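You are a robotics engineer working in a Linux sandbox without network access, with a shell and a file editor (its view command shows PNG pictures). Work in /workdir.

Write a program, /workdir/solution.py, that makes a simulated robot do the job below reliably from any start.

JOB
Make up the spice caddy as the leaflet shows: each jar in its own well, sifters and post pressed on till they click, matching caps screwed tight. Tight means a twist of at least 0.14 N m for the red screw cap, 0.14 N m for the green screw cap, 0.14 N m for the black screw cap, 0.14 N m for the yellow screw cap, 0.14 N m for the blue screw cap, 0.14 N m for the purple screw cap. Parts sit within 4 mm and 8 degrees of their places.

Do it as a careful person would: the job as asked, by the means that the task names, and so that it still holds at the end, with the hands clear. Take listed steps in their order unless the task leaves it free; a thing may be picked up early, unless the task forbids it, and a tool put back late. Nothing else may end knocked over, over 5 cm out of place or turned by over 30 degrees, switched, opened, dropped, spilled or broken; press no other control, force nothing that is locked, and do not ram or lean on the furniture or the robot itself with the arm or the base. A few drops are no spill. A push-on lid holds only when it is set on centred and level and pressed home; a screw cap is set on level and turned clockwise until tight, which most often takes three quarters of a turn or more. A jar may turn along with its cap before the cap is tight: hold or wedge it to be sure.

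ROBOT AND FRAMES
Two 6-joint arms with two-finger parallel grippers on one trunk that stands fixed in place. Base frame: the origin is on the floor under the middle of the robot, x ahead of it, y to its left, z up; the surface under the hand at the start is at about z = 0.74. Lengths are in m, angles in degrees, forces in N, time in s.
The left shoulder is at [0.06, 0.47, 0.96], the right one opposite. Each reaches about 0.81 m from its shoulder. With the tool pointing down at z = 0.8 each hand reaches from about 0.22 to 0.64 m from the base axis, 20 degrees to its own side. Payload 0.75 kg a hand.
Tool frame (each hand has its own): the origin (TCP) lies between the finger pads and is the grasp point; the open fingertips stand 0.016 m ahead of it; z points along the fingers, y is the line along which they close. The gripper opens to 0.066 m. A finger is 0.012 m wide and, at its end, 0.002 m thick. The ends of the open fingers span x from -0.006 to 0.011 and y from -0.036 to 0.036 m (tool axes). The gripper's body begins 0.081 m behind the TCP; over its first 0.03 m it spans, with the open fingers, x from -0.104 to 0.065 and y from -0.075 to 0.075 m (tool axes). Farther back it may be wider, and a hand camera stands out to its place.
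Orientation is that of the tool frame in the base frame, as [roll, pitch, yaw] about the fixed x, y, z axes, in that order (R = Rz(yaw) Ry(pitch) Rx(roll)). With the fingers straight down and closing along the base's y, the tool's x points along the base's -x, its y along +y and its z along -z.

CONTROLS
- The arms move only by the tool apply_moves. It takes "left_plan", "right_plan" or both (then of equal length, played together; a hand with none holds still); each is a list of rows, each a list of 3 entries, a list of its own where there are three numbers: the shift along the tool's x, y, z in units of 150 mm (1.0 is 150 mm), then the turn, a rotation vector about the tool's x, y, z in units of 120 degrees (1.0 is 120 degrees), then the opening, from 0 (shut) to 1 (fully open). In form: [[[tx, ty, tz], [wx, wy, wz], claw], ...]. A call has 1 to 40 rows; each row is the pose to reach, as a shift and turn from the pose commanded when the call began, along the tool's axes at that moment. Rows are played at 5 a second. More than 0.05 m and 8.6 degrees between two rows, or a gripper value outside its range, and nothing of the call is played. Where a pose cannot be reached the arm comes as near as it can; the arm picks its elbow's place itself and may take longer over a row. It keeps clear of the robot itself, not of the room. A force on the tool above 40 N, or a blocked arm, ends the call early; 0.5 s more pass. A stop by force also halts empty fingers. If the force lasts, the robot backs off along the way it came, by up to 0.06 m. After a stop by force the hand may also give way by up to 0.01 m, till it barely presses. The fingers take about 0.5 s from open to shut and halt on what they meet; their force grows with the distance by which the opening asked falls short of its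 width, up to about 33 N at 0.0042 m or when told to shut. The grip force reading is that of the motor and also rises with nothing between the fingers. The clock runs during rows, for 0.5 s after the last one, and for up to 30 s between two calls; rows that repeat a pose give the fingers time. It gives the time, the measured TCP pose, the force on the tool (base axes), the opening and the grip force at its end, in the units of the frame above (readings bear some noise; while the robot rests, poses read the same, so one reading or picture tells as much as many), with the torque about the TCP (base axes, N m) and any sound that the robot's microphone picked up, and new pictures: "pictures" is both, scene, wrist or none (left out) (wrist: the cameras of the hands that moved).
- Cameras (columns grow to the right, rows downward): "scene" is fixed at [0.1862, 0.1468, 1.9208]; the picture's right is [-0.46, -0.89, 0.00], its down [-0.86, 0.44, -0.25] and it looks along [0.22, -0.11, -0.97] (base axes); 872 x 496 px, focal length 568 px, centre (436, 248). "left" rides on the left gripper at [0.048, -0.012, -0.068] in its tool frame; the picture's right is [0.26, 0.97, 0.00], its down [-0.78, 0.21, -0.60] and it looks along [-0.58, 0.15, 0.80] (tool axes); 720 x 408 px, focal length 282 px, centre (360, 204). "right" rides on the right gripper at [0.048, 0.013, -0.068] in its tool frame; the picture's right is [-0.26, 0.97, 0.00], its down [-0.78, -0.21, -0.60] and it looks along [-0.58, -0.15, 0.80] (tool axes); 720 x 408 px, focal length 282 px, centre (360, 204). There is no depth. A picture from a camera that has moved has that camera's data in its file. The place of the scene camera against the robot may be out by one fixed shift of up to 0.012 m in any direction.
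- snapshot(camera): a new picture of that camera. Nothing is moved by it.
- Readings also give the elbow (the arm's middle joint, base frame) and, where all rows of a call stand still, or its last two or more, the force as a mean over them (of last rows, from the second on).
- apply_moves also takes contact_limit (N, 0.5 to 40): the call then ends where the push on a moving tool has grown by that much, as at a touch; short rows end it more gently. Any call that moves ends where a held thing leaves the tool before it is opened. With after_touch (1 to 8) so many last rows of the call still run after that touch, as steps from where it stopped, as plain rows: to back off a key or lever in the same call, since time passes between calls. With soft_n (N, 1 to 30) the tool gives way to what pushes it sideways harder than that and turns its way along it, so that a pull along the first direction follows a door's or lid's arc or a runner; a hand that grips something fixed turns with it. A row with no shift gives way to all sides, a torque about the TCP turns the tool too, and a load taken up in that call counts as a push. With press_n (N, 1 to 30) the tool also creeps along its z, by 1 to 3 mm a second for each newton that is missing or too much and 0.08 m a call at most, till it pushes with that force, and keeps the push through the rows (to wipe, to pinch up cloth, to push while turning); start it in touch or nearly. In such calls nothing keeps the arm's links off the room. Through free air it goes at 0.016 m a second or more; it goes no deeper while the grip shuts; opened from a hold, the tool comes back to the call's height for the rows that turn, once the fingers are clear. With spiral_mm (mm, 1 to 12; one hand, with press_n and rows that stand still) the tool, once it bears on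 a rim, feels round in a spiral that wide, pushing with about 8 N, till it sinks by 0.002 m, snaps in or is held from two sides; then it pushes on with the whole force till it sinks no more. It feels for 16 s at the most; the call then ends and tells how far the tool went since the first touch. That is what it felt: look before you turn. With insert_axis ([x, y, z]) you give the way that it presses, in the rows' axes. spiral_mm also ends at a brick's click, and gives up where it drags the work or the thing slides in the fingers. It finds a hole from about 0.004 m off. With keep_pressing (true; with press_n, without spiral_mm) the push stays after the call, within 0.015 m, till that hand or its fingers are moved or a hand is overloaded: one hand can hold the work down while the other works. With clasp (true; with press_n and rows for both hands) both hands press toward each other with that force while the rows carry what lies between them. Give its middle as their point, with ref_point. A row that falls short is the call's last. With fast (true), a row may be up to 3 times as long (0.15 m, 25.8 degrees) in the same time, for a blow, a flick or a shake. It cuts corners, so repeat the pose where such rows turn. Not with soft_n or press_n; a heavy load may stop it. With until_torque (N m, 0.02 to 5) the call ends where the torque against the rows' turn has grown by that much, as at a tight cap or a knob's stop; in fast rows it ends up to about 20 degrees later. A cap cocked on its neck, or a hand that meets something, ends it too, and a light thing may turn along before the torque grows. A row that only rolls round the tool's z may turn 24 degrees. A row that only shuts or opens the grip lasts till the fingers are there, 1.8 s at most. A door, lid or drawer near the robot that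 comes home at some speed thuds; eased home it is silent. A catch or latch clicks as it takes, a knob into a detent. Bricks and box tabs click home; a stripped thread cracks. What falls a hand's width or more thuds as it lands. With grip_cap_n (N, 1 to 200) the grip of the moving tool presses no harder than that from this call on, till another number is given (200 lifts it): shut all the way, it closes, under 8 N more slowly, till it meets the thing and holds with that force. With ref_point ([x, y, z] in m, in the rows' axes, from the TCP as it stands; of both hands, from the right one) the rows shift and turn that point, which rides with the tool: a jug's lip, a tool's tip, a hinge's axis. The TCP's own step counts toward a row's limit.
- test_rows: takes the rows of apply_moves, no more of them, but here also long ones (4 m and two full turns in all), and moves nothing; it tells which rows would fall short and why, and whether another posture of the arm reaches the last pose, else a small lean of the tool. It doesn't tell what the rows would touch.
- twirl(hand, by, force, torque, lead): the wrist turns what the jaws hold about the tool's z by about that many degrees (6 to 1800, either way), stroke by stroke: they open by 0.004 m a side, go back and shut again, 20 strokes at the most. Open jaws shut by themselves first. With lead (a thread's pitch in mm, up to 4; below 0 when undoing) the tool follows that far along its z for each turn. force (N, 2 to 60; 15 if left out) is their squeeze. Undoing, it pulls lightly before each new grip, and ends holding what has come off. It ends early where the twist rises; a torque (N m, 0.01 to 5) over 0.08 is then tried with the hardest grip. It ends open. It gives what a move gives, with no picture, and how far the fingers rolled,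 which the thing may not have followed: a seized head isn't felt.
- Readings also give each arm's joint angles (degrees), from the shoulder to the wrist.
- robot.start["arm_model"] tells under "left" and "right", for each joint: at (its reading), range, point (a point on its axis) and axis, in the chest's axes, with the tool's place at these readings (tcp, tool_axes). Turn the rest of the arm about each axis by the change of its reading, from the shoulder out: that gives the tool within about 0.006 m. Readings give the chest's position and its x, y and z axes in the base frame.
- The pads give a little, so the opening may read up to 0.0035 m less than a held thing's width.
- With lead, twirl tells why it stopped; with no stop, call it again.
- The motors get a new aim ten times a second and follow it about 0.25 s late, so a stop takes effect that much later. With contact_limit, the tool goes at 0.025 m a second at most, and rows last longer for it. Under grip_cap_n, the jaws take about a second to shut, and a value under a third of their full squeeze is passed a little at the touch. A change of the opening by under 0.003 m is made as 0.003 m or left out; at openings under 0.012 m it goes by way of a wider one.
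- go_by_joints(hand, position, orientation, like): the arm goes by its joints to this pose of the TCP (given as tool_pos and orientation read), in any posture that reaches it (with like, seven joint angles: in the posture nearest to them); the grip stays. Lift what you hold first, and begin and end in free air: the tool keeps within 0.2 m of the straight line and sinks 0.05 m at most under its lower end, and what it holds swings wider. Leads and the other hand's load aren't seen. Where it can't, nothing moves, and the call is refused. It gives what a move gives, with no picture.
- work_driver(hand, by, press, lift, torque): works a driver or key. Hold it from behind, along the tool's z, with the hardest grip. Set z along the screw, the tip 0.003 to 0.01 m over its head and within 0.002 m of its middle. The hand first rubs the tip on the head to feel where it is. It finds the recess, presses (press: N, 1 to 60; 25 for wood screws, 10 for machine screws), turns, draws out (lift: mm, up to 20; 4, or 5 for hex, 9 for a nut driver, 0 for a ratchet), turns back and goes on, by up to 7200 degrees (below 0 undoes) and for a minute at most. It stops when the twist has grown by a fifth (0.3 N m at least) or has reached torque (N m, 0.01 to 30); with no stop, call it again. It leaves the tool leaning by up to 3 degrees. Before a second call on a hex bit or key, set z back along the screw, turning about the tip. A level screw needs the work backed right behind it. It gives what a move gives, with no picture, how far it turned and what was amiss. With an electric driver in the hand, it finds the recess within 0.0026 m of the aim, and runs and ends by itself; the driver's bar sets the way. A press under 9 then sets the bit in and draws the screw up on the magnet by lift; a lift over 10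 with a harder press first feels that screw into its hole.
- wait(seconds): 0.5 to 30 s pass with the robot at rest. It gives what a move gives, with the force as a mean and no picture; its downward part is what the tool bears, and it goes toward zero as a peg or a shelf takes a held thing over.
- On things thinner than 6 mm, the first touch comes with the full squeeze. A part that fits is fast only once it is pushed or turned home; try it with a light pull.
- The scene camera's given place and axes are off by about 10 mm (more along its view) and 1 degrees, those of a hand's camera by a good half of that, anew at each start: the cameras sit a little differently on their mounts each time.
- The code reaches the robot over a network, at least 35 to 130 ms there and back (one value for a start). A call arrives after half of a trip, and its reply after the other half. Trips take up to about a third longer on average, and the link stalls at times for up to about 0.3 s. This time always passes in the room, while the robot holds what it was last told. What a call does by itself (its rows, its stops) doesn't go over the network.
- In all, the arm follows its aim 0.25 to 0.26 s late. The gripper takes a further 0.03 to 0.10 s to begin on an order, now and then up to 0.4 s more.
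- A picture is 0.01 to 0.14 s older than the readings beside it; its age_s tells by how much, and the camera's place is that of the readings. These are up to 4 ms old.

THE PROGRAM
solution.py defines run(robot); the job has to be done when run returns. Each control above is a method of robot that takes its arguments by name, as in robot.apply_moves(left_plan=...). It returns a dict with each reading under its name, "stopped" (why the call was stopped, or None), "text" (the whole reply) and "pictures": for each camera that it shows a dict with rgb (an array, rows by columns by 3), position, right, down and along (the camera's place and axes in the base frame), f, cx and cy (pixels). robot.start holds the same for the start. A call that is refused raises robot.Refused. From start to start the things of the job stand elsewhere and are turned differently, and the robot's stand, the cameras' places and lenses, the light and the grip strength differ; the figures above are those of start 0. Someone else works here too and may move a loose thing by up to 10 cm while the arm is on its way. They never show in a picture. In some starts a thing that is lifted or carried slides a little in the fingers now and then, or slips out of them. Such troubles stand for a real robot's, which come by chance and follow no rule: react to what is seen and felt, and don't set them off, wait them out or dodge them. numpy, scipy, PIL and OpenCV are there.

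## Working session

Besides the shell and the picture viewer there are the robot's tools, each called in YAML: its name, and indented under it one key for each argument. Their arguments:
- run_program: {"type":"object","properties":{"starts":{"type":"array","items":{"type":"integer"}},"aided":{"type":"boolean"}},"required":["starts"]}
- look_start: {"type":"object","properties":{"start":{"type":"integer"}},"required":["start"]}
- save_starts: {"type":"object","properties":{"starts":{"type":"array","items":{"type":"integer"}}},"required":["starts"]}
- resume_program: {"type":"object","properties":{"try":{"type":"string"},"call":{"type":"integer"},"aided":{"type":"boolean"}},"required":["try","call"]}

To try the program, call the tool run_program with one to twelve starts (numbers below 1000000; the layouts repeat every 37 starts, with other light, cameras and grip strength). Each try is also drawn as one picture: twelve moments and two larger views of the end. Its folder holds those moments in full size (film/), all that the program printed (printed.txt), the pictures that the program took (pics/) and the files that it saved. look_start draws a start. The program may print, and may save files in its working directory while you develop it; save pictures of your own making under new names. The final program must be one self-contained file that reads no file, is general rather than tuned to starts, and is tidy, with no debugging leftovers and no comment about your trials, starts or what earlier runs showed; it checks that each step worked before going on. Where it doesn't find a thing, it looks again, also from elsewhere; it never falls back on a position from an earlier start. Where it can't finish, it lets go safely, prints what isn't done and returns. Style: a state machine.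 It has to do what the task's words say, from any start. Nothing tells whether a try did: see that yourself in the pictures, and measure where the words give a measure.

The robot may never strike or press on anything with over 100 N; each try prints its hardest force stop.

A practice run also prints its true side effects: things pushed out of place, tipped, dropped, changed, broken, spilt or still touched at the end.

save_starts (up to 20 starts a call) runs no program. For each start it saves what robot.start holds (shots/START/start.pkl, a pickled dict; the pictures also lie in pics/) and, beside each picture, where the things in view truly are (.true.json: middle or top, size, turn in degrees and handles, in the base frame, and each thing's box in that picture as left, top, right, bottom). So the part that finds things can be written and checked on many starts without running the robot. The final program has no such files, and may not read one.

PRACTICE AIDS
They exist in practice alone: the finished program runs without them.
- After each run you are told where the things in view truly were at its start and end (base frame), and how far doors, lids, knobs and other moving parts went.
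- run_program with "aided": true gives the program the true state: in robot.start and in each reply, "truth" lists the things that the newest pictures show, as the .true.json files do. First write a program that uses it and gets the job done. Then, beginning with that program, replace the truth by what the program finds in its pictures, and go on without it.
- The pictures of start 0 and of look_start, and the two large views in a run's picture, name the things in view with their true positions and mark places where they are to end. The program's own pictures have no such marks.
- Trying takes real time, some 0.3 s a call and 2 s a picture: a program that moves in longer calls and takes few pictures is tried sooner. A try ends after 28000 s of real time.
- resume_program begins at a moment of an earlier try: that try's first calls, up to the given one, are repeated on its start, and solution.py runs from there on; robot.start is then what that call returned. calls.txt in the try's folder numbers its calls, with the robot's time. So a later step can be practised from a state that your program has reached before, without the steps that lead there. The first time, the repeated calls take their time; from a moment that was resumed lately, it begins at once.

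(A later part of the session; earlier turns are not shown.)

```bash
cd /workdir; cat src/f_plan.py
```

```text
# ---------------------------------------------------------------- the room

# Solids of each kind of thing: middle, half size and the radius of the upright edges.
SOLIDS = {
    "jar": [((0, 0, JAR_BODY / 2), (JAR_HALF, JAR_HALF, JAR_BODY / 2), .004), ((0, 0, .093), (.019, .019, .011), .019)],
    "sifter": [((0, 0, SIFTER_TOP / 2), (SIFTER_RADIUS, SIFTER_RADIUS, SIFTER_TOP / 2), SIFTER_RADIUS)],
    "cap": [((0, 0, CAP_TOP / 2), (CAP_RADIUS, CAP_RADIUS, CAP_TOP / 2), CAP_RADIUS)],
    "post": [((0, 0, .014), (.016, .016, .014), .016), ((0, 0, .07), (.009, .009, .05), .009),
             ((0, 0, .13), (.016, .016, .014), .016)],
    "caddy": [((0, 0, CADDY_TOP / 2), (*CADDY_HALF, CADDY_TOP / 2), 0), ((0, 0, PIN_TOP / 2), (.006, .006, PIN_TOP / 2), 0)],
    "pad": [((0, 0, 0), (*PAD_HALF, PAD - 0.003), .012)],
    "leaflet": [((.12 + x / 2, 0, z / 2), (.12 - x / 2, LEAFLET_HALF[1] + .015, z / 2), 0)
                for z in (.03, .06, .09, .13, .18, .26) for x in [0.85 * (z - .03) * np.tan(LEAFLET_LEAN)]],
}
TALLEST = TABLE + PAD + JAR_TOP
SIGHT = 0.08
MOST_FAILURES = 7
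SEAT_HEIGHT = {"jar": WELL_FLOOR, "sifter": 0.095, "cap": -0.006, "post": CADDY_TOP}
FLAT_WITHIN = {"jar": 5, "sifter": 10, "cap": 8, "post": 2}


def box_distance(points, middle, half, corner=0.0):
    beyond = abs(points - middle) - half + (corner, corner, 0)
    level = norm(np.maximum(beyond[..., :2], 0), axis=-1) + np.minimum(beyond[..., :2].max(-1), 0) - corner
    height = beyond[..., 2]
    return np.hypot(np.maximum(level, 0), np.maximum(height, 0)) + np.minimum(np.maximum(level, height), 0)


def distance_to(kind, points):
    return np.min([box_distance(points, *solid) for solid in SOLIDS[kind]], 0)


class Part:
    """A thing on the table; its pose is None while it is in a hand or not known."""

    def __init__(self, kind, name="", pose=None):
        self.kind, self.name, self.pose = kind, name, pose
        self.last_seen, self.clicked, self.done, self.moves, self.failures = None, False, False, 0, 0

    def __str__(self):
        return f"{self.name.lower()} {self.kind}".strip()

    @property
    def step(self):
        """The leaflet's step in which the part is fitted."""
        return 2 + (self.name in SPICES[3:]) if self.kind == "jar" else {"sifter": 4, "cap": 5, "post": 6}[self.kind]

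    @property
    def given_up(self):
        return self.failures > MOST_FAILURES

    @property
    def centre(self):
        return centre_of(self.kind, self.pose)


class Room:
    """What is known of the table and the things on it."""

    def __init__(self, fitter):
        self.fitter, self.front, self.wall = fitter, 0.2, 0.59
        self.chance = np.random.default_rng(0)
        self.caddy, self.leaflet, self.pads = Part("caddy"), Part("leaflet", pose=shift(0.66, 0.08, TABLE)), []
        self.loose = [Part(kind, name) for kind in ("jar", "sifter", "cap") for name in SPICES] + [Part("post")]

    def part(self, kind, name):
        return next(p for p in self.loose if (p.kind, p.name) == (kind, name))

    def base_of(self, part):
        """The thing that a part is fitted to."""
        below = {"sifter": "jar", "cap": "sifter"}.get(part.kind)
        return self.part(below, part.name) if below else self.caddy

    def seat_of(self, part):
        """The pose in which a part is let go of; a cap has yet to be screwed down from there."""
        place = WELLS[part.name] if part.kind == "jar" else TCP
        return levelled(self.base_of(part).pose @ shift(*place + UP * SEAT_HEIGHT[part.kind]))

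    def move_caddy(self, pose):
        for part in self.loose:
            if part.done:
                part.pose = pose @ inv(self.caddy.pose) @ part.pose
        self.caddy.pose = pose

    def settled(self, kind, pose):
        """The pose, put flat on the table or pad if it all but is."""
        flat = levelled(pose)
        gap = TABLE + floor_of(kind, flat) - self.ground(centre_of(kind, flat))
        return shift(z=-gap) @ flat if abs(gap) < 0.004 and abs(pose[2, :3]).max() > np.cos(rad(FLAT_WITHIN[kind])) else pose

    def things(self, without=()):
        return [p for p in (self.caddy, self.leaflet, *self.loose) if p.pose is not None and p not in without]

    def distances(self, points, without=(), ground=True):
        """From each point to the nearest obstacle, up to SIGHT. The table may be all but touched."""
        x, y, z = np.moveaxis(points, -1, 0)
        fixed = [np.full(x.shape, SIGHT), self.wall + 0.004 - y,
                 box_distance(points, (self.front, self.wall, 1.015), (0.265, 0.052, 0.02)),
                 box_distance(points, (0, 0, 0), (0.175, 1, 0.845)),
                 np.maximum(y - self.wall + TABLE_WIDTH + 0.05, z - TALLEST)]
        nearest = np.min(fixed + [z - TABLE + 0.003] * ground, 0)
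        for thing in self.things(without) + self.pads * ground:
            size = SIGHT + max(norm(np.abs(middle) + half) for middle, half, _ in SOLIDS[thing.kind])
            near = (abs(x - thing.pose[0, 3]) < size) & (abs(y - thing.pose[1, 3]) < size) & (z < thing.pose[2, 3] + size)
            if near.any():
                nearest[near] = np.minimum(nearest[near], distance_to(thing.kind, carry(inv(thing.pose), points[near])))
        return nearest

    def clearance(self, arm, joints, opening, without=(), load=None, ground=True):
        """How near the arm comes to anything at each posture; load holds points that ride with the tool."""
        points, radii = arm_points(arm, joints, opening, load)
        return (self.distances(points, without, ground) - radii).min(-1)

    def ground(self, points, near=0.0):
        """The height of the table or pad under points."""
        under = [distance_to("pad", carry(inv(pad.pose), points) * (1, 1, 0)) < near for pad in self.pads]
        return TABLE + PAD * np.any(under + [np.zeros(points.shape[:-1], bool)], 0)


@lru_cache(None)
def hand_model():
    """Points on the hand (tool frame), how each goes along y with the opening, and their radii."""
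    sections = np.array(FINGER_SECTIONS)[::-1]
    finger = []
    for z in (.016, .009, .001, -.008, -.018, -.029, -.041, -.055, -.069):
        low, high, thick = (np.interp(z, sections[:, 0], sections[:, k]) for k in (1, 2, 3))
        finger += [(low, 0, z), (high, 0, z), (low, .7 * thick, z), (high, .7 * thick, z), ((low + high) / 2, thick, z)]
    rim = grid(np.linspace(-1, 1, 5), np.linspace(-1, 1, 5), (0,))
    rim = rim[abs(rim).max(1) == 1]
    body = np.r_[grid((-.026, .026), np.linspace(-.06, .06, 9), (-.081,)),
                 grid(np.linspace(-.026, .026, 5), (-.075, .075), (-.081, -.104)),
                 rim * (.013, .036, 0) + (.053, 0, -.066), grid((.067,), (-.036, 0, .036), (-.095,)),
                 rim * (.021, .023, 0) + (-.083, 0, -.098), grid((-.104,), (-.023, 0, .023), (-.137,))]
    wrist = grid((0,), (0,), (-.125, -.16, -.2))
    counts = [len(finger), len(finger), len(body), len(wrist)]
    return (np.r_[finger, np.multiply(finger, (1, -1, 1)), body, wrist],
            np.repeat([0.5, -0.5, 0, 0], counts)[:, None] * (0, 1, 0), np.repeat([0, 0, 0, 0.036], counts))


def arm_points(arm, joints, opening, load=None):
    """Balls that cover the hand, its load and the forearm at each posture: middles and radii."""
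    points, spread, radii = hand_model()
    poses = arm.tool_at(joints)
    wrist, elbow = carry(poses, -UP * HAND)[:, None], elbow_of(arm.side, joints)[:, None]
    groups = [carry(poses, points + spread * np.reshape(opening, (-1, 1, 1))),
              wrist + (elbow - wrist) * np.linspace(0.15, 1, 6)[:, None],
              carry(poses, np.zeros((0, 3)) if load is None else load)]
    return np.concatenate(groups, 1), np.r_[radii, np.full(6, 0.034), np.zeros(groups[2].shape[1])]


def load_of(arm):
    return carry(arm.in_hand, hull_of(arm.held.kind)) if arm.held else None


def route(room, arm, goal, lowest=0.0):
    """A clear path of joint readings to the goal's, no higher than it needs to be, or None."""
    ends, load, opening = np.array([arm.read, goal]), load_of(arm), max(arm.width, arm.claw * WIDEST)
    poses, at_ends = arm.tool_at(ends), room.clearance(arm, ends, opening, load=load)

    def climb(pose, height):
        top = arm.within_reach(shift(z=max(0, height - pose[2, 3])) @ pose)
        return arm.joints_for(between(pose, top, 4)[1:])

    def judged(vias):
        """How much clearance the path through the vias lacks, whether it is safe, and the path."""
        path = in_steps(np.r_[ends[:1], np.clip(vias, JOINT_LOW, JOINT_HIGH), ends[1:]], rad(1))
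        marks = carry(arm.tool_at(path), grid((-.1, .1), (0,), (0, .05)))
        travel = norm(np.diff(marks, axis=0), axis=2).max(1)
        samples = resampled(np.c_[path, np.r_[0, np.cumsum(travel)]], travel / 0.015)
        gone, clear = samples[:, 6], room.clearance(arm, samples[:, :6], opening, load=load)
        needed = np.minimum(0.022, np.minimum(at_ends[0] + gone * 0.1, at_ends[1] + gone[::-1] * 0.1) - 0.005)
        lack = np.maximum(0, needed - clear)
        return (lack ** 2).sum(), lack.max() < 0.014 and clear.min() > min(0.004, *at_ends) - 0.002, path, vias

    best = (np.inf,)
    heights = np.arange(max(poses[:, 2, 3].min(), lowest), 1.1, 0.03)
    for tucked, height in itertools.product((False, True), np.r_[heights, 1.1]):
        rise, fall = climb(poses[0], height), climb(poses[1], height)[::-1]
        middle = (rise[-1] + fall[0]) / 2
        if tucked:
            middle[1:5] = inverse(arm.side, frame(pointing(0), np.r_[arm.shoulder[:2] + (0.36, 0), height]))[1:5]
        best = min(best, judged(np.r_[rise, [middle], fall]), key=by_cost)
        if best[0] == 0:
            break
    for _ in range(250):
        if best[0] < 0.003 ** 2:
            break
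        bump = np.exp(-0.5 * ((np.arange(7) - room.chance.integers(7)) / room.chance.uniform(0.3, 1.5)) ** 2)
        best = min(best, judged(best[3] + np.outer(bump, room.chance.normal(0, rad([3, 3, 3, 7, 6, 10])))), key=by_cost)
    if best[0]:  #D
        D("route margin", round(best[0] ** .5, 4), best[1], _, at_ends.round(3), poses[:, :3, 3].round(2).tolist())  #D
    return best[2] if best[1] else None


# ---------------------------------------------------------------- grasps and places

class Grasps:
    """The ways to hold one kind of part: tool poses in its frame, openings and costs."""

    def __init__(self, kind):
        rows = []

        def add(spins, pitches, spot, pinch, width, cost, cants=(0,)):
            for spin, pitch, cant, spare in itertools.product(rad(spins), pitches, cants, (0.021, 0.01)):
                rotation = turn(2, spin) @ turn(1, np.pi - rad(pitch))
                square, canted = (frame(rotation @ turn(0, rad(c)), spot) @ shift(*-np.array(pinch)) for c in (0, cant))
                rows.append((canted, square, width, min(WIDEST, width + spare), abs(pitch),
                             cost(pitch) + abs(cant) / 8 + (spare < 0.02) * 0.9))

        all_round, square_on = np.arange(0, 360, 15), np.arange(0, 360, 90)
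        leans = np.array([0, 10, -10, 20, -20, 30, -30, 42, -42])
        if kind == "jar":
            def awkward(pitch):
                return abs(pitch) / 40 + 2.5 * (-65 < pitch < 0)
            add(square_on, np.arange(-30, 31, 15), UP * 0.072, TCP, 2 * JAR_HALF, awkward)
            add(square_on, np.r_[-135:-29:15, 30:136:15], UP * 0.058, TCP, 2 * JAR_HALF, awkward, (0, 12, -12))
        elif kind == "sifter":
            add(all_round, leans, UP * 0.0075, (0.0025, 0, 0.0112), 2 * SIFTER_RADIUS, lambda p: (p / 25) ** 2)
        elif kind == "cap":
            add(all_round, leans, UP * 0.015, (0.001, 0, 0.004), 2 * CAP_RADIUS, lambda p: (p / 25) ** 2)
        elif kind == "post":
            pitches = np.r_[-120:-14:15, 0:121:15]
            add(all_round, pitches, UP * 0.13, (0.001, 0, 0.004), 0.032, lambda p: abs(p) / 90 + 0.5 * (p < 0))
            for height, depth in itertools.product((0.05, 0.072), (0.003, 0.011)):
                add(all_round, pitches[abs(pitches) >= 60], UP * height, (0.002, 0, depth), 0.017, lambda p: 1 + 80 * depth)
        else:
            add((90, 270), leans, (-0.04, -0.046, CADDY_TOP - 0.001), TCP, 0.035, lambda p: (p / 30) ** 2)
        self.poses, self.squared, self.widths, self.openings, self.pitches, self.costs = map(np.array, zip(*rows))


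grasps_of = lru_cache(None)(Grasps)
BACK_OFF = {"jar": 0.065, "sifter": 0.04, "cap": 0.05, "post": 0.05, "caddy": 0.05}
SINK = {"jar": CADDY_TOP - WELL_FLOOR, "sifter": 0.009, "cap": 0.018, "post": PIN_TOP - CADDY_TOP, "caddy": 0.0}
STEEPEST_FIT = {"jar": 46, "sifter": 31, "cap": 31, "post": 61, "caddy": 90}


def posture_cost(arm, poses):
    """Small for tool poses that the arm takes with ease, infinite for those it cannot take."""
    joints = arm.joints_for(poses)
    spare, lean = deg(joint_room(joints)), 180 - tilt_of(poses)
    cost = np.maximum(0, 1 - spare / 12) + (np.maximum(0, lean - 35) / 25) ** 2 + (joints[..., 3] / 2.5) ** 2
    return np.where((spare > 2) & (lean < 68), cost + 0.1 * abs(joints[..., 5]), np.inf)


def crowding_cost(room, arm, poses, backs, openings, without):
    """The cost of coming near things on the straight ways between tool poses and poses farther back."""
    clear = np.min([room.clearance(arm, arm.joints_for(poses + (backs - poses) * t), openings, without, ground=False)
                    for t in (0, 0.3, 0.65, 1)], 0)
    points, radii = arm_points(arm, arm.joints_for(poses), openings)
    above = (points[..., 2] - radii - room.ground(points, 0.005)).min(1)
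    under_sill = np.clip((points[..., 1].max(1) - room.wall + 0.07) / 0.03, 0, 1.5)
    cost = (np.maximum(0, 0.016 - clear) / 0.007) ** 2 + (np.maximum(0, 0.002 - above) / 0.003) ** 2 + under_sill
    return np.where((clear > 0.002) & (above > -0.001), cost, np.inf)


def best_of(room, arm, holds, goals, prices, rise, without):
    """The cheapest pair of a hold and a goal for a part, to be set down from rise above it."""
    poses = goals[None] @ holds[0][:, None]
    costs = holds[2][:, None] + prices + posture_cost(arm, poses)
    costs[~arm.reaches(shift(z=rise) @ poses)] = np.inf
    order, best = cheapest(costs.ravel(), 1200), (np.inf, 0, None)
    for start in range(0, len(order), 100):
        i, j = np.unravel_index(order[start:start + 100], costs.shape)
        if costs[i[0], j[0]] >= best[0] - 0.1:
            break
        total = costs[i, j] + crowding_cost(room, arm, poses[i, j], shift(z=0.05) @ poses[i, j], holds[1][i] + 0.01, without)
        if total.min() < best[0]:
            best = total.min(), i[total.argmin()], goals[j[total.argmin()]]
    return best


def best_place(room, arm, part, holds, seat, avoid=()):
    """The cheapest way to put a part on its seat, or else down: (cost, hold's index, the part's pose).

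    holds are tool poses in the part's frame, with the widths and the costs of these grips.
    """
    if seat is not None:
        goals = spun(seat, {"jar": 4, "caddy": 1}.get(part.kind, 24))
        beneath = [p for p in room.loose if p.done and p.name == part.name]
        return best_of(room, arm, holds, goals, 0, 0.012 + SINK[part.kind], [part] + beneath)
    best = (np.inf, 0, None)
    for places in {"jar": (standing_places, lying_places), "post": (lying_places,)}.get(part.kind, (standing_places,)):
        if best[0] > 8:
            best = min(best, best_of(room, arm, holds, *places(room, arm, part, avoid), 0.012, [part]), key=by_cost)
    return best


def usable_grasps(room, arm, part):
    """The indices and costs of the best grasps by which the arm can take the part as it lies."""
    grasps = grasps_of(part.kind)
    poses = part.pose @ grasps.poses
    backs = poses @ shift(z=-BACK_OFF[part.kind])
    costs = np.where(arm.reaches(backs), grasps.costs + posture_cost(arm, poses), np.inf)
    chosen = np.argsort(costs)[:np.isfinite(costs).sum()]
    for some in np.array_split(chosen, len(chosen) // 150 + 1) if len(chosen) else ():
        costs[some] += crowding_cost(room, arm, poses[some], backs[some], grasps.openings[some], [part])
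    chosen = np.argsort(costs)[:min(np.isfinite(costs).sum(), 80)]
    return chosen, costs[chosen]


def spun(poses, count):
    return (poses[..., None, :, :] @ frame(turn(2, np.arange(count) * 2 * np.pi / count))).reshape(-1, 4, 4)


def free_places(room, part, places, avoid):
    """The cost of the clutter round each pose of a part; infinite where it cannot rest."""
    core = carry(places, np.outer(np.linspace(0.15, 0.85, 3), UP) * HEIGHTS[part.kind])
    around = (core[:, :, None] + turn(2, np.arange(8) * np.pi / 4)[:, :, 0] * 0.034).reshape(len(core), -1, 3)
    free = np.min([room.distances(core, [part], ground=False)]
                  + [distance_to("caddy", carry(inv(pose), core)) - 0.015 for pose in avoid], 0).min(1)
    good = (free > 0.038) & (np.ptp(room.ground(around), axis=1) == 0) & (around[..., 0].min(1) > room.front)
    return np.where(good, 40 * (SIGHT - free) + 0.5 * norm(core[:, 1] - part.last_seen, axis=1), np.inf)


def cheapest(costs, count):
    return np.argsort(costs)[:min(count, np.isfinite(costs).sum())]


def table_spots(room, arm):
    spots = grid(np.arange(room.front + 0.04, 0.68, 0.02), np.arange(-0.4, room.wall - 0.085, 0.02), (TABLE,))
    spots = spots[norm((spots - arm.shoulder)[:, :2], axis=1) < 0.7]
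    return np.c_[spots[:, :2], room.ground(spots)]


def standing_places(room, arm, part, avoid):
    """Free, level places from which the fitting hand can take the part upright: poses and costs."""
    places = frame(origin=table_spots(room, arm))
    radius = norm((places[:, :3, 3] - room.fitter.shoulder)[:, :2], axis=1)
    costs = (3 + free_places(room, part, places, avoid) + np.clip(12 * (radius - 0.5), 0, 3)
             + 20 * np.maximum(0, 0.33 - radius) + np.where((radius < 0.64) | (len(avoid) > 0), 0, np.inf))
    chosen = cheapest(costs, 60)[::3]
    return spun(places[chosen], 16), np.repeat(costs[chosen], 16)


def lying_places(room, arm, part, avoid):
    """Free places to lay the part down, best so that the fitting hand can take it slantwise by its top."""
    lying = frame(turn(1, -np.pi / 2), UP * hull_of(part.kind)[:, 0].max()) @ shift(z=-HEIGHTS[part.kind] / 2)
    grasps, spots, count = grasps_of(part.kind), table_spots(room, arm), 4 if part.kind == "jar" else 24
    from_above = (lying @ grasps.poses)[:, 2, 2] < 0.001 - np.sin(rad(grasps.pitches))
    poses, prices = [], []
    for heading in rad(np.arange(0, 360, 30)):
        places = frame(turn(2, heading), spots) @ lying
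        clutter = free_places(room, part, places, avoid)
        places, clutter = places[np.isfinite(clutter)], clutter[np.isfinite(clutter)]
        for pitch, price in ((45, 6), (75, 13), (105, 18)):
            tools = places @ grasps.poses[np.where(from_above & (grasps.pitches == pitch), grasps.costs, np.inf).argmin()]
            backs = tools @ shift(z=-BACK_OFF[part.kind])
            costs = price + clutter + posture_cost(room.fitter, np.array([tools, backs])).mean(0)
            some = cheapest(costs, 30)
            if len(some):
                costs = costs[some] + crowding_cost(room, room.fitter, tools[some], backs[some], 0.054, [part])
                poses += list(spun(places[some[cheapest(costs, 5)]], count))
                prices += list(np.repeat(costs[cheapest(costs, 5)], count))
    return np.reshape(poses, (-1, 4, 4)), np.array(prices)


def plan_move(room, arms, part, seat, avoid=()):
    """How to take the part to its seat, or else to a handier place: (arm, grasp's index, seat or None)."""
    grasps, plans = grasps_of(part.kind), []
    usable = [(arm, *usable_grasps(room, arm, part)) for arm in arms]
    for to_seat in (True, False) if seat is not None else (False,):
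        for arm, chosen, costs in (u for u in usable if len(u[1])):
            if to_seat:
                costs = np.where(grasps.pitches[chosen] < STEEPEST_FIT[part.kind], costs, np.inf)
            cost, i, _ = best_place(room, arm, part, (grasps.squared[chosen], grasps.widths[chosen], costs),
                                    seat if to_seat else None, avoid)
            if np.isfinite(cost):
                plans.append((cost, arm, chosen[i], seat if to_seat else None))
        if part.kind == "caddy" or (plans and (part.moves or min(plan[0] for plan in plans) < 4)):
            break
    D("plans", str(part), [(round(float(c), 1), a.side, int(grasps.pitches[g]), s is not None) for c, a, g, s in plans])  #D
    return min(plans, key=by_cost)[1:] if plans else None


def well_reach(poses):
    """For caddy poses, the distance from the left shoulder to the farthest well."""
    return norm((carry(poses, list(WELLS.values())) - SHOULDERS["left"])[..., :2], axis=-1).max(-1)


WELL_REACH = 0.583


def caddy_berth(room):
    """Where to slide the caddy so that the left hand can point straight down at every well."""
    start, best = room.caddy.pose, (np.inf, None)
    yaw = yaw_of(start)
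    options = grid(np.arange(room.front + 0.09, 0.56, 0.005), np.arange(-0.02, 0.26, 0.005),
                   yaw + np.clip(-np.pi / 2 - yaw, -rad(20), rad(20)) * np.array([0, 0.5, 1]))
    poses = frame(turn(2, options[:, 2]), np.c_[options[:, :2], np.full(len(options), TABLE)])
    rims = carry(poses, hull_of("caddy")[::2] * (1, 1, 0))
    gaps = np.min([distance_to("pad", carry(inv(pad.pose), rims)).min(1) for pad in room.pads]
                  + [rims[..., 0].min(1) - room.front + 0.005], 0)
    costs = (10 * norm(poses[:, :3, 3] - start[:3, 3], axis=1) + abs(options[:, 2] - yaw) + 150 * np.maximum(0, 0.016 - gaps)
             + 150 * np.maximum(0, well_reach(poses) - WELL_REACH + 0.012))
    costs[(gaps < 0.002) | (well_reach(poses) > WELL_REACH)] = np.inf
    for k in np.argsort(costs)[:min(150, np.isfinite(costs).sum())]:
        cost = costs[k] + 0.4 * len(in_the_way(room, poses[k]))
        if cost < best[0]:
            best = cost, poses[k]
    return best[1]


def in_the_way(room, berth):
    """The loose parts that the caddy would meet on its way to the berth."""
    track, parts = inv(between(room.caddy.pose, berth, 8)), []
    for part in room.loose:
        if part.pose is not None:
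            gaps = distance_to("caddy", carry(track @ part.pose, hull_of(part.kind)) * (1, 1, 0) + UP * 0.02).min(1)
            if gaps.min() < np.clip(gaps[0] - 0.002, 0.004, 0.014):
                parts.append(part)
    return parts
```

```bash
cd /workdir; cat src/c_fit.py
```

```text
# ---------------------------------------------------------------- what the parts look like

# Type size of each spice's name, in mm.
TYPE_SIZE = {"caddy": dict(zip(SPICES, (13.17, 13.12, 9.85, 11.92, 13.46, 10.9))),
             "jar": dict(zip(SPICES, (8.95, 11.48, 5.94, 7.1, 8.35, 6.53))),
             "cap": dict(zip(SPICES, (9.25, 11.22, 6.27, 7.61, 8.78, 7.0)))}
LABEL_HEIGHT, LABEL_HALF, LABEL_OUT, CADDY_LABEL_ROW = 0.058, (0.0175, 0.012), 0.0224, 0.083
PROFILES = {"sifter": ((0, .0186), (.001, .0189), (.0108, .0189), (SIFTER_TOP, .0181)),
            "cap": ((0, .0226), (.001, .023), (.024, .023), (CAP_TOP, .0227)),
            "post": POST_PROFILE,
            "neck": ((JAR_BODY, .019), (.0955, .019), (.096, .0165), (JAR_TOP, .0165))}
HEIGHTS = {"caddy": CADDY_TOP, "jar": JAR_TOP, "sifter": SIFTER_TOP, "cap": CAP_TOP, "post": POST_TOP}


def print_at(origin, across, down, pitch):
    """The map from a stencil's (x, y, 1) to points of a part."""
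    return np.c_[np.r_[across, 0] * pitch, np.r_[down, 0] * pitch, np.r_[origin, 1]]


@lru_cache(None)
def prints_of(kind, name):
    flat = (1, 0, 0), (0, -1, 0)
    if kind == "caddy":
        return [(spice, print_at((well[0], np.sign(well[1]) * CADDY_LABEL_ROW, CADDY_TOP), *flat,
                                 TYPE_SIZE[kind][spice] / 2e4)) for spice, well in WELLS.items()]
    if kind == "jar":
        front = print_at((0, -LABEL_OUT, LABEL_HEIGHT), (1, 0, 0), -UP, TYPE_SIZE[kind][name] / 2e4)
        return [(name, frame(turn(2, k * np.pi / 2)) @ front) for k in range(4)]
    if kind == "cap":
        return [(name, print_at(UP * (CAP_TOP + 0.0007), *flat, TYPE_SIZE[kind][name] / 2e4))]
    return [(DOTS, print_at(UP * (SIFTER_TOP + 0.0005), *flat, 0.001))] if kind == "sifter" else []


def label_outline(eye):
    """Points and tangents along the borders of those of a jar's labels that face the eye."""
    along = np.linspace(-0.8, 0.8, 7)
    spots = np.r_[grid(along, (-1, 1)), grid((-1, 1), along[::2])] * LABEL_HALF
    points = np.c_[spots[:, 0], np.full(len(spots), -LABEL_OUT), spots[:, 1] + LABEL_HEIGHT]
    tangents = np.eye(3)[[0] * 14 + [2] * 8]
    faces = turn(2, np.arange(4) * np.pi / 2)
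    faces = faces[(unit(eye - faces @ (0, -LABEL_OUT, LABEL_HEIGHT)) * faces[:, :, 1]).sum(1) < -0.25]
    return [(v @ faces.transpose(0, 2, 1)).reshape(-1, 3) for v in (points, tangents)]


def turned_outline(profile, eye):
    """Points and tangents of the visible contour of a part that is round about its z."""
    z, r = np.array(profile).T
    bearing, distance = np.arctan2(eye[1], eye[0]), np.hypot(eye[0], eye[1]) + 1e-9
    run = np.r_[0, np.cumsum(np.hypot(np.diff(z), np.diff(r)))]
    heights = np.interp(np.arange(0.002, run[-1] - 0.001, 0.004), run, z)
    radii, slopes = np.interp(heights, z, r), (np.diff(r) / np.diff(z))[np.searchsorted(z, heights) - 1]
    grazing = (radii + slopes * (eye[2] - heights)) / distance
    side = abs(grazing) < 0.98
    points, tangents = [], []
    for sign in (1, -1):
        out = turn(2, bearing + sign * np.arccos(grazing[side]))[:, :, 0]
        points.append(out * radii[side, None] + UP * heights[side, None])
        tangents.append(out * slopes[side, None] + UP)
    around = turn(2, np.arange(32) * np.pi / 16)
    for k in (0, -1) if r[-1] > 0.005 else (0,):
        points.append(around[:, :, 0] * r[k] + UP * z[k])
        tangents.append(around[:, :, 1])
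    points, tangents = np.concatenate(points), np.concatenate(tangents)
    rays = points[:, None] + unit(eye - points)[:, None] * np.geomspace(0.002, 0.16, 24)[:, None]
    inside = norm(rays[..., :2], axis=2) < np.interp(rays[..., 2], z, r, 0, 0) - 0.0001
    return points[~inside.any(1)], tangents[~inside.any(1)]


def outline_of(kind, eye):
    """Points and tangents of those edges of a part that show clearly from the eye."""
    points, tangents = turned_outline(PROFILES["neck" if kind == "jar" else kind], eye)
    beyond = unit(points[:, :2]) @ unit(eye[:2]) < 0.3
    if kind == "jar":
        return [np.r_[a, b[beyond & (points[:, 2] > 0.09)]] for a, b in zip(label_outline(eye), (points, tangents))]
    clear = beyond | (points[:, 2] < SIFTER_TOP) | (kind != "sifter")
    return points[clear], tangents[clear]


@lru_cache(None)
def hull_of(kind):
    """Points spread over a part's surface."""
    if kind == "caddy":
        points = grid(np.linspace(-1, 1, 17), np.linspace(-1, 1, 13), (0.15, 1))
        return points[abs(points[:, :2]).max(1) == 1] * np.r_[CADDY_HALF, CADDY_TOP]
    if kind == "leaflet":
        return grid((0,), (-1.05, 1.05), (0, 2)) * (0, *LEAFLET_HALF[::-1]) @ turn(1, LEAFLET_LEAN).T
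    if kind == "jar":
        body = grid((-1, 0, 1), (-1, 0, 1), np.linspace(0, 1, 4)) * (JAR_HALF, JAR_HALF, JAR_BODY)
        return np.r_[body, hull_of("neck")]
    z, r = np.array(PROFILES[kind]).T
    heights = np.linspace(z[0], z[-1], 2 + int((z[-1] - z[0]) / 0.012))
    around = turn(2, np.arange(12) * np.pi / 6)[:, :, 0]
    return np.concatenate([around * np.interp(h, z, r) + UP * h for h in heights])


def centre_of(kind, pose):
    return carry(pose, UP * HEIGHTS[kind] / 2)


def floor_of(kind, pose):
    """The height of a part's lowest point above the table."""
    return carry(pose, hull_of(kind))[..., 2].min(-1) - TABLE


# ---------------------------------------------------------------- views and pose fitting

FINGER_SECTIONS = ((0.016, -0.004, 0.008, 0.003), (0.0, -0.012, 0.012, 0.010),
                   (-0.02, -0.02, 0.02, 0.02), (-0.04, -0.026, 0.024, 0.03),
                   (-0.055, -0.03, 0.027, 0.034), (-0.08, -0.03, 0.027, 0.036))
EDGE_WEIGHT = 0.35
LINEAR = np.float32((np.arange(256) / 255) ** 2.2)


class View:
    """A hand camera's picture, with the arm's readings at the time."""

    def __init__(self, arm, picture):
        self.arm, self.read, self.width = arm, arm.read, arm.width
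        self.rgb = np.ascontiguousarray(picture["rgb"], np.uint8)
        self.lens = np.array([[picture["f"], 0, picture["cx"] - 0.5],
                              [0, picture["f"], picture["cy"] - 0.5], [0, 0, 1]])
        self.grey = LINEAR[self.rgb] @ np.float32([0.3, 0.45, 0.25])
        self.words = self.dots = None
        self.place()

    def place(self):
        """Works out where the camera was, and which pixels the fingers leave free."""
        self.tool = self.arm.tool_at(self.read)
        self.camera = self.tool @ self.arm.mount
        self.free = np.zeros(self.grey.shape, np.uint8)
        self.free[2:-2, 2:-2] = 1
        for sign in (1, -1):
            self.mask([(x, sign * (self.width / 2 + y), z) for z, *xs, thick in FINGER_SECTIONS
                       for x in xs for y in (0, 1.3 * thick)])

    def mask(self, points):
        """Leaves out what is hidden behind the hull of points that ride with the tool."""
        cv2.fillConvexPoly(self.free, cv2.convexHull(np.int32(self.project(inv(self.arm.mount), points))), 0)

    def project(self, in_camera, points):
        points = carry(in_camera, points)
        return points[..., :2] / np.maximum(points[..., 2:], 0.004) * self.lens[0, 0] + self.lens[:2, 2]

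    def rays(self, pixels):
        return np.c_[pixels, np.ones(len(pixels))] @ (self.camera[:3, :3] @ inv(self.lens)).T

    def shows(self, pixels):
        x, y = np.int32(np.clip(pixels, 0, np.array(self.free.shape[::-1]) - 1)).T
        return self.free[y, x] > 0


class Evidence:
    """Demands on a part's pose from one view: each point is to project onto a line."""

    def __init__(self, view, pose):
        self.view, self.in_camera, self.rows = view, inv(view.camera) @ pose, np.zeros((0, 8))
        self.prints = self.prints_due = self.edges = self.edges_due = 0

    def add(self, points, normals, pixels, weight, turned=False):
        """Points of a turned contour stay where they are when the part spins."""
        each = np.ones(len(points))
        rows = np.c_[points, normals, (normals * pixels).sum(1), weight * each, turned * each]
        self.rows = np.r_[self.rows, rows]

    @property
    def telling(self):
        return self.prints > 0.3 or self.edges > max(12, 0.5 * self.edges_due)

    def of_prints(self):
        self.rows = self.rows[self.rows[:, 6] > EDGE_WEIGHT]
        return self

    def linearised(self, in_camera):
        """Weighted misses, and their change with a twist of the part in the camera's frame."""
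        points, normals, lines, weights, turned = np.split(self.rows, (3, 5, 6, 7), axis=1)
        points = np.where(turned, points @ turn(2, yaw_of(inv(self.in_camera) @ in_camera)), points)
        misses = (normals * self.view.project(in_camera, points)).sum(1) - lines[:, 0]
        p = carry(in_camera, points)
        scale = self.view.lens[0, 0] / np.maximum(p[:, 2:], 0.004)
        pull = np.c_[normals, -(normals * p[:, :2]).sum(1) / p[:, 2]] * scale
        weights = weights / np.hypot(0.25, 0.00015 * scale)
        return misses * weights[:, 0], np.c_[np.cross(p, pull), pull] * weights


def match_print(found, name, layout, reach):
    """Looks for a print within reach (px) of its place, if it faces the camera and is large enough."""
    plane = found.in_camera[:3] @ layout
    if plane[2, 2] < 0.03 or unit(np.cross(plane[:, 0], plane[:, 1])) @ unit(plane[:, 2]) < 0.2:
        return
    homography = found.view.lens @ plane
    ends = mapped(homography, [(0, 0), (1, 0), (0, 1)])
    stretch = norm(inv((ends[1:] - ends[0]).T), axis=1)
    if stretch[0] < (1.6 if name == DOTS else 4) and stretch[1] < (1.6 if name == DOTS else 5):
        margin = np.int32(np.clip(stretch * reach, 3, 40))
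        (match_dots if name == DOTS else match_word)(found, name, layout, homography, margin)


def match_word(found, name, layout, homography, margin):
    """Measures where each half of a word is."""
    view, half = found.view, stencil(name)[1]
    part = half - (half[0] // 2, 0)
    spots = [s for s in (part - half, half - part)
             if view.shows(mapped(homography, s + grid((-.9, 0, .9), (-.9, .9)) * part)).all()]
    if not spots:
        return
    model, maps = as_seen(name, homography), []
    for spot in spots:
        x, y = half + spot - part
        piece = model[y:y + 2 * part[1] + 1, x:x + 2 * part[0] + 1]
        window = cut_out(view.grey, homography @ slide(*spot), part + margin)
        maps.append(cv2.matchTemplate(window, piece, cv2.TM_CCOEFF_NORMED))
    score, common = peak_of(sum(cv2.dilate(m, None) + m for m in maps) / (2 * len(maps)))
    found.prints_due += len(spots) / 2
    corner = np.maximum(np.int32(np.round(common)) - 3, 0)
    for spot, scores in zip(spots, maps):
        best, at = peak_of(scores[corner[1]:corner[1] + 7, corner[0]:corner[0] + 7])
        if min(score, best) > 0.62:
            pixel = mapped(homography, spot + corner + at - margin)
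            found.add([(layout @ np.r_[spot, 1])[:3]] * 2, np.eye(2), np.array([pixel] * 2), 1.0)
            found.prints += min(1.0, (best - 0.55) / 0.3) / 2


def match_dots(found, name, layout, homography, margin):
    """Measures where each of the sifter's holes is, however it is spun."""
    view, margin = found.view, margin.max()
    if not view.shows(mapped(homography, DOT_SPOTS * 1.25)).all():
        return
    found.prints_due += 1
    tries = []
    for spin in turn(2, rad([0, 11.25, 22.5, 33.75])):
        window = cut_out(view.grey, homography @ spin, stencil(name)[1] + margin)
        score, at = peak_of(cv2.matchTemplate(window, as_seen(name, homography @ spin), cv2.TM_CCOEFF_NORMED))
        tries.append((score, mapped(spin, DOT_SPOTS + at - margin)))
    score, spots = max(tries, key=by_cost)
    if score < 0.6:
        return
    cells = grid(np.arange(-6, 7), np.arange(-6, 7)) / 2
    for _ in range(3):
        patches = cv2.remap(view.grey, np.float32(mapped(homography, spots[:, None] + cells)), None, cv2.INTER_LINEAR)
        dark = np.maximum(0, 0.9 * np.percentile(patches, 70, 1)[:, None] - patches) * (norm(cells, axis=1) < 2.95)
        spots = spots + dark @ cells / (dark.sum(1)[:, None] + 1e-9)
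    spin = turn(2, np.angle(np.vdot(DOT_SPOTS @ (1, 1j), spots @ (1, 1j))))
    points = np.c_[DOT_SPOTS, np.ones(9)] @ (layout[:3] @ spin).T
    found.add(np.repeat(points, 2, 0), np.tile(np.eye(2), (9, 1)), np.repeat(mapped(homography, spots), 2, 0), 1.5)
    found.prints += min(1.0, (score - 0.5) / 0.3)


def colour_steps(colour):
    """How sharply the colour changes along each search line; hue counts more than shade."""
    change = (colour[:, 4:] - colour[:, :-4]) / (colour.mean(1, keepdims=True) + 0.02)
    return norm(change - 0.5 * change.mean(2, keepdims=True), axis=2)


def redness_steps(colour):
    """How sharply each search line leaves the post's red wood, going outward."""
    redness = cv2.GaussianBlur(np.log((colour[..., 0] + 0.002) / (colour[..., 1] + 0.002)), (7, 1), 1.3)
    wood = np.clip((redness - np.percentile(redness, 75) + 0.3) / 0.2, 0, 1)
    drop = np.maximum(redness[:, :-4] - redness[:, 4:], 0) * np.pad(wood, ((0, 0), (2, 0)), "edge")[:, :-6]
    return 0.25 * np.log1p(drop / 0.1) + 0.1 * np.log1p(colour_steps(colour) / 0.1)


def match_edges(found, kind, reach):
    view, in_camera = found.view, found.in_camera
    points, tangents = outline_of(kind, inv(in_camera)[:3, 3])
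    pixels = view.project(in_camera, points)
    along = unit(view.project(in_camera, points + 1e-4 * tangents) - pixels)
    outward = pixels - view.project(in_camera, UP * np.clip(points, 0.012, HEIGHTS[kind] - 0.012))
    normals = along[:, ::-1] * (1, -1)
    normals[(normals * outward).sum(1) < 0] *= -1
    seen = view.shows(pixels + 4 * normals) & view.shows(pixels - 4 * normals)
    if not seen.any():
        return
    points, pixels, along, normals = points[seen], pixels[seen], along[seen], normals[seen]
    steps = np.arange(-reach - 2, reach + 2.1, 0.5)
    line = pixels[:, None] + normals[:, None] * steps[:, None]
    colour = sum(LINEAR[cv2.remap(view.rgb, np.float32(line + along[:, None] * aside), None,
                                  cv2.INTER_LINEAR, borderMode=cv2.BORDER_REPLICATE)]
                 for aside in (-1.5, -0.5, 0.5, 1.5)) / 4
    strength, steps = (redness_steps if kind == "post" else colour_steps)(colour), steps[2:-2]
    peaks = (strength[:, 1:-1] >= strength[:, 2:]) & (strength[:, 1:-1] > strength[:, :-2])
    best = 1 + (peaks * strength[:, 1:-1] * np.exp(-0.5 * (steps[1:-1] / reach) ** 2)).argmax(1)
    before, top, after = (strength[np.arange(len(best)), best + k] for k in (-1, 0, 1))
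    good = peaks.any(1) & (top > 0.09)
    offsets = steps[best] + 0.25 * (before - after) / np.minimum(before + after - 2 * top, -1e-6)
    found.add(points[good], normals[good], (pixels + normals * offsets[:, None])[good], EDGE_WEIGHT,
              kind != "jar" or points[good, 2] > JAR_BODY)
    close = abs(offsets) < max(1.2, 0.0006 * view.lens[0, 0] / max(centre_of(kind, in_camera)[2], 0.05))
    found.edges += (np.minimum(1, top / 0.2) * good * close).sum()
    found.edges_due += len(good)


def evidence_of(view, kind, name, pose, reach):
    """Looks for a part's prints and outline within reach (mm) of where the pose puts them."""
    found = Evidence(view, pose)
    if kind != "caddy" and not view.shows(view.project(found.in_camera, hull_of(kind))).any():
        return found
    depth = max(centre_of(kind, found.in_camera)[2], 0.12 if kind == "caddy" else 0.07)
    pixels = max(2, round(reach * 0.001 * view.lens[0, 0] / depth))
    for word, layout in prints_of(kind, name):
        match_print(found, word, layout, pixels)
    if kind == "post" or (kind != "caddy" and reach <= 4 and (found.prints or not found.prints_due)):
        match_edges(found, kind, pixels)
    return found


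def adjoint(pose):
    rotation = pose[:3, :3]
    return np.block([[rotation, np.zeros((3, 3))], [np.cross(pose[:3, 3], rotation.T).T, rotation]])


# How far a pose may be from its prior: three turns (rad) and three shifts (m).
LOOSE = np.array([0.15, 0.15, 0.3, 0.02, 0.02, 0.02])
FLAT = np.array([1e-4, 1e-4, 0.3, 0.02, 0.02, 1e-5])
RESTING = np.array([0.02, 0.02, 0.2, 0.01, 0.01, 0.0015])
HELD = np.array([0.02, 0.15, 0.06, 0.004, 0.001, 0.004])


def solve_pose(evidence, pose, prior, axes, spread, slack=1.0):
    """The pose that suits the evidence and lies within spread of the prior in the frame axes."""
    evidence = [e for e in evidence if len(e.rows)]
    for _ in range(3):
        lhs = np.diag(spread ** -2.0)
        rhs = -lhs @ to_twist(inv(axes) @ pose @ inv(prior) @ axes)
        for e in evidence:
            misses, slopes = e.linearised(inv(e.view.camera) @ pose)
            slopes = slopes @ adjoint(inv(e.view.camera) @ axes)
            trusted = slopes.T / (1 + (misses / (1.5 * slack)) ** 2)
            lhs, rhs = lhs + trusted @ slopes, rhs - trusted @ misses
        pose = axes @ from_twist(np.linalg.solve(lhs, rhs)) @ inv(axes) @ pose
    return pose


class Fit:
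    """A part's pose, refined against some views, and how well they bear it out."""

    def __init__(self, views, kind, name, prior, reaches=(5, 3, 2), spread=LOOSE, axes=None):
        if axes is None:
            axes = frame(origin=centre_of(kind, prior))
        self.kind, self.name, self.pose = kind, name, prior
        for reach in reaches:
            self.evidence = [evidence_of(v, kind, name, self.pose, reach) for v in views]
            self.pose = solve_pose(self.evidence, self.pose, prior, axes, spread, reach / 2)
        self.prints, self.prints_due, self.edges, self.edges_due = np.sum(
            [(0, 0, 0, 0)] + [(e.prints, e.prints_due, e.edges, e.edges_due) for e in self.evidence], 0)
        self.witnesses = sum(e.telling for e in self.evidence)
        self.outline = self.edges / (self.edges_due + 5)
        self.support = self.prints + (self.edges - 0.3 * self.edges_due) / 20


def best_fit(views, part, priors, reach, spread, axes=None):
    """The fit from that one of several priors which the views bear out best."""
    fits = [Fit(views, part.kind, part.name, prior, (reach, 4, 2, 2), spread, axes) for prior in priors]
    return max(fits, key=lambda fit: fit.support)


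def calibrate(arms, poses, sightings):
    """Adjusts the arms' errors and the parts' poses together; the first pose is the caddy's.

    sightings holds pairs of an index into poses and the evidence of one view.
    """
    size = len(ERROR_SPREAD)
    first = {arm: size * i for i, arm in enumerate(arms)}
    spread = np.r_[np.tile(ERROR_SPREAD, len(arms)), FLAT * 10, np.tile(LOOSE, len(poses) - 1)]
    for slack in (30, 8, 3, 1.5, 1.5):
        lhs, rhs, cameras = np.diag(spread ** -2.0), np.zeros(len(spread)), {}
        rhs[:size * len(arms)] = np.concatenate([-arm.errors / ERROR_SPREAD ** 2 for arm in arms])
        for index, e in sightings:
            arm = e.view.arm
            if e.view not in cameras:
                camera = arm.camera_at(e.view.read, arm.errors)
                cameras[e.view] = camera, np.transpose(
                    [to_twist(inv(arm.camera_at(e.view.read, arm.errors + step)) @ camera) * 1e5
                     for step in np.eye(size) * 1e-5])
            camera, by_errors = cameras[e.view]
            misses, slopes = e.linearised(inv(camera) @ poses[index])
            slopes = slopes @ np.c_[by_errors, adjoint(inv(camera) @ frame(origin=poses[index][:3, 3]))]
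            trusted = slopes.T / (1 + (misses / slack) ** 2)
            at = np.r_[first[arm] + np.arange(size), size * len(arms) + 6 * index + np.arange(6)]
            lhs[np.ix_(at, at)] += trusted @ slopes
            rhs[at] -= trusted @ misses
        step = np.linalg.solve(lhs, rhs)
        for arm in arms:
            arm.errors = arm.errors + step[first[arm]:first[arm] + size]
        poses = [frame(from_rotvec(v[:3]) @ pose[:3, :3], pose[:3, 3] + v[3:])
                 for pose, v in zip(poses, step[size * len(arms):].reshape(-1, 6))]
    return poses
```

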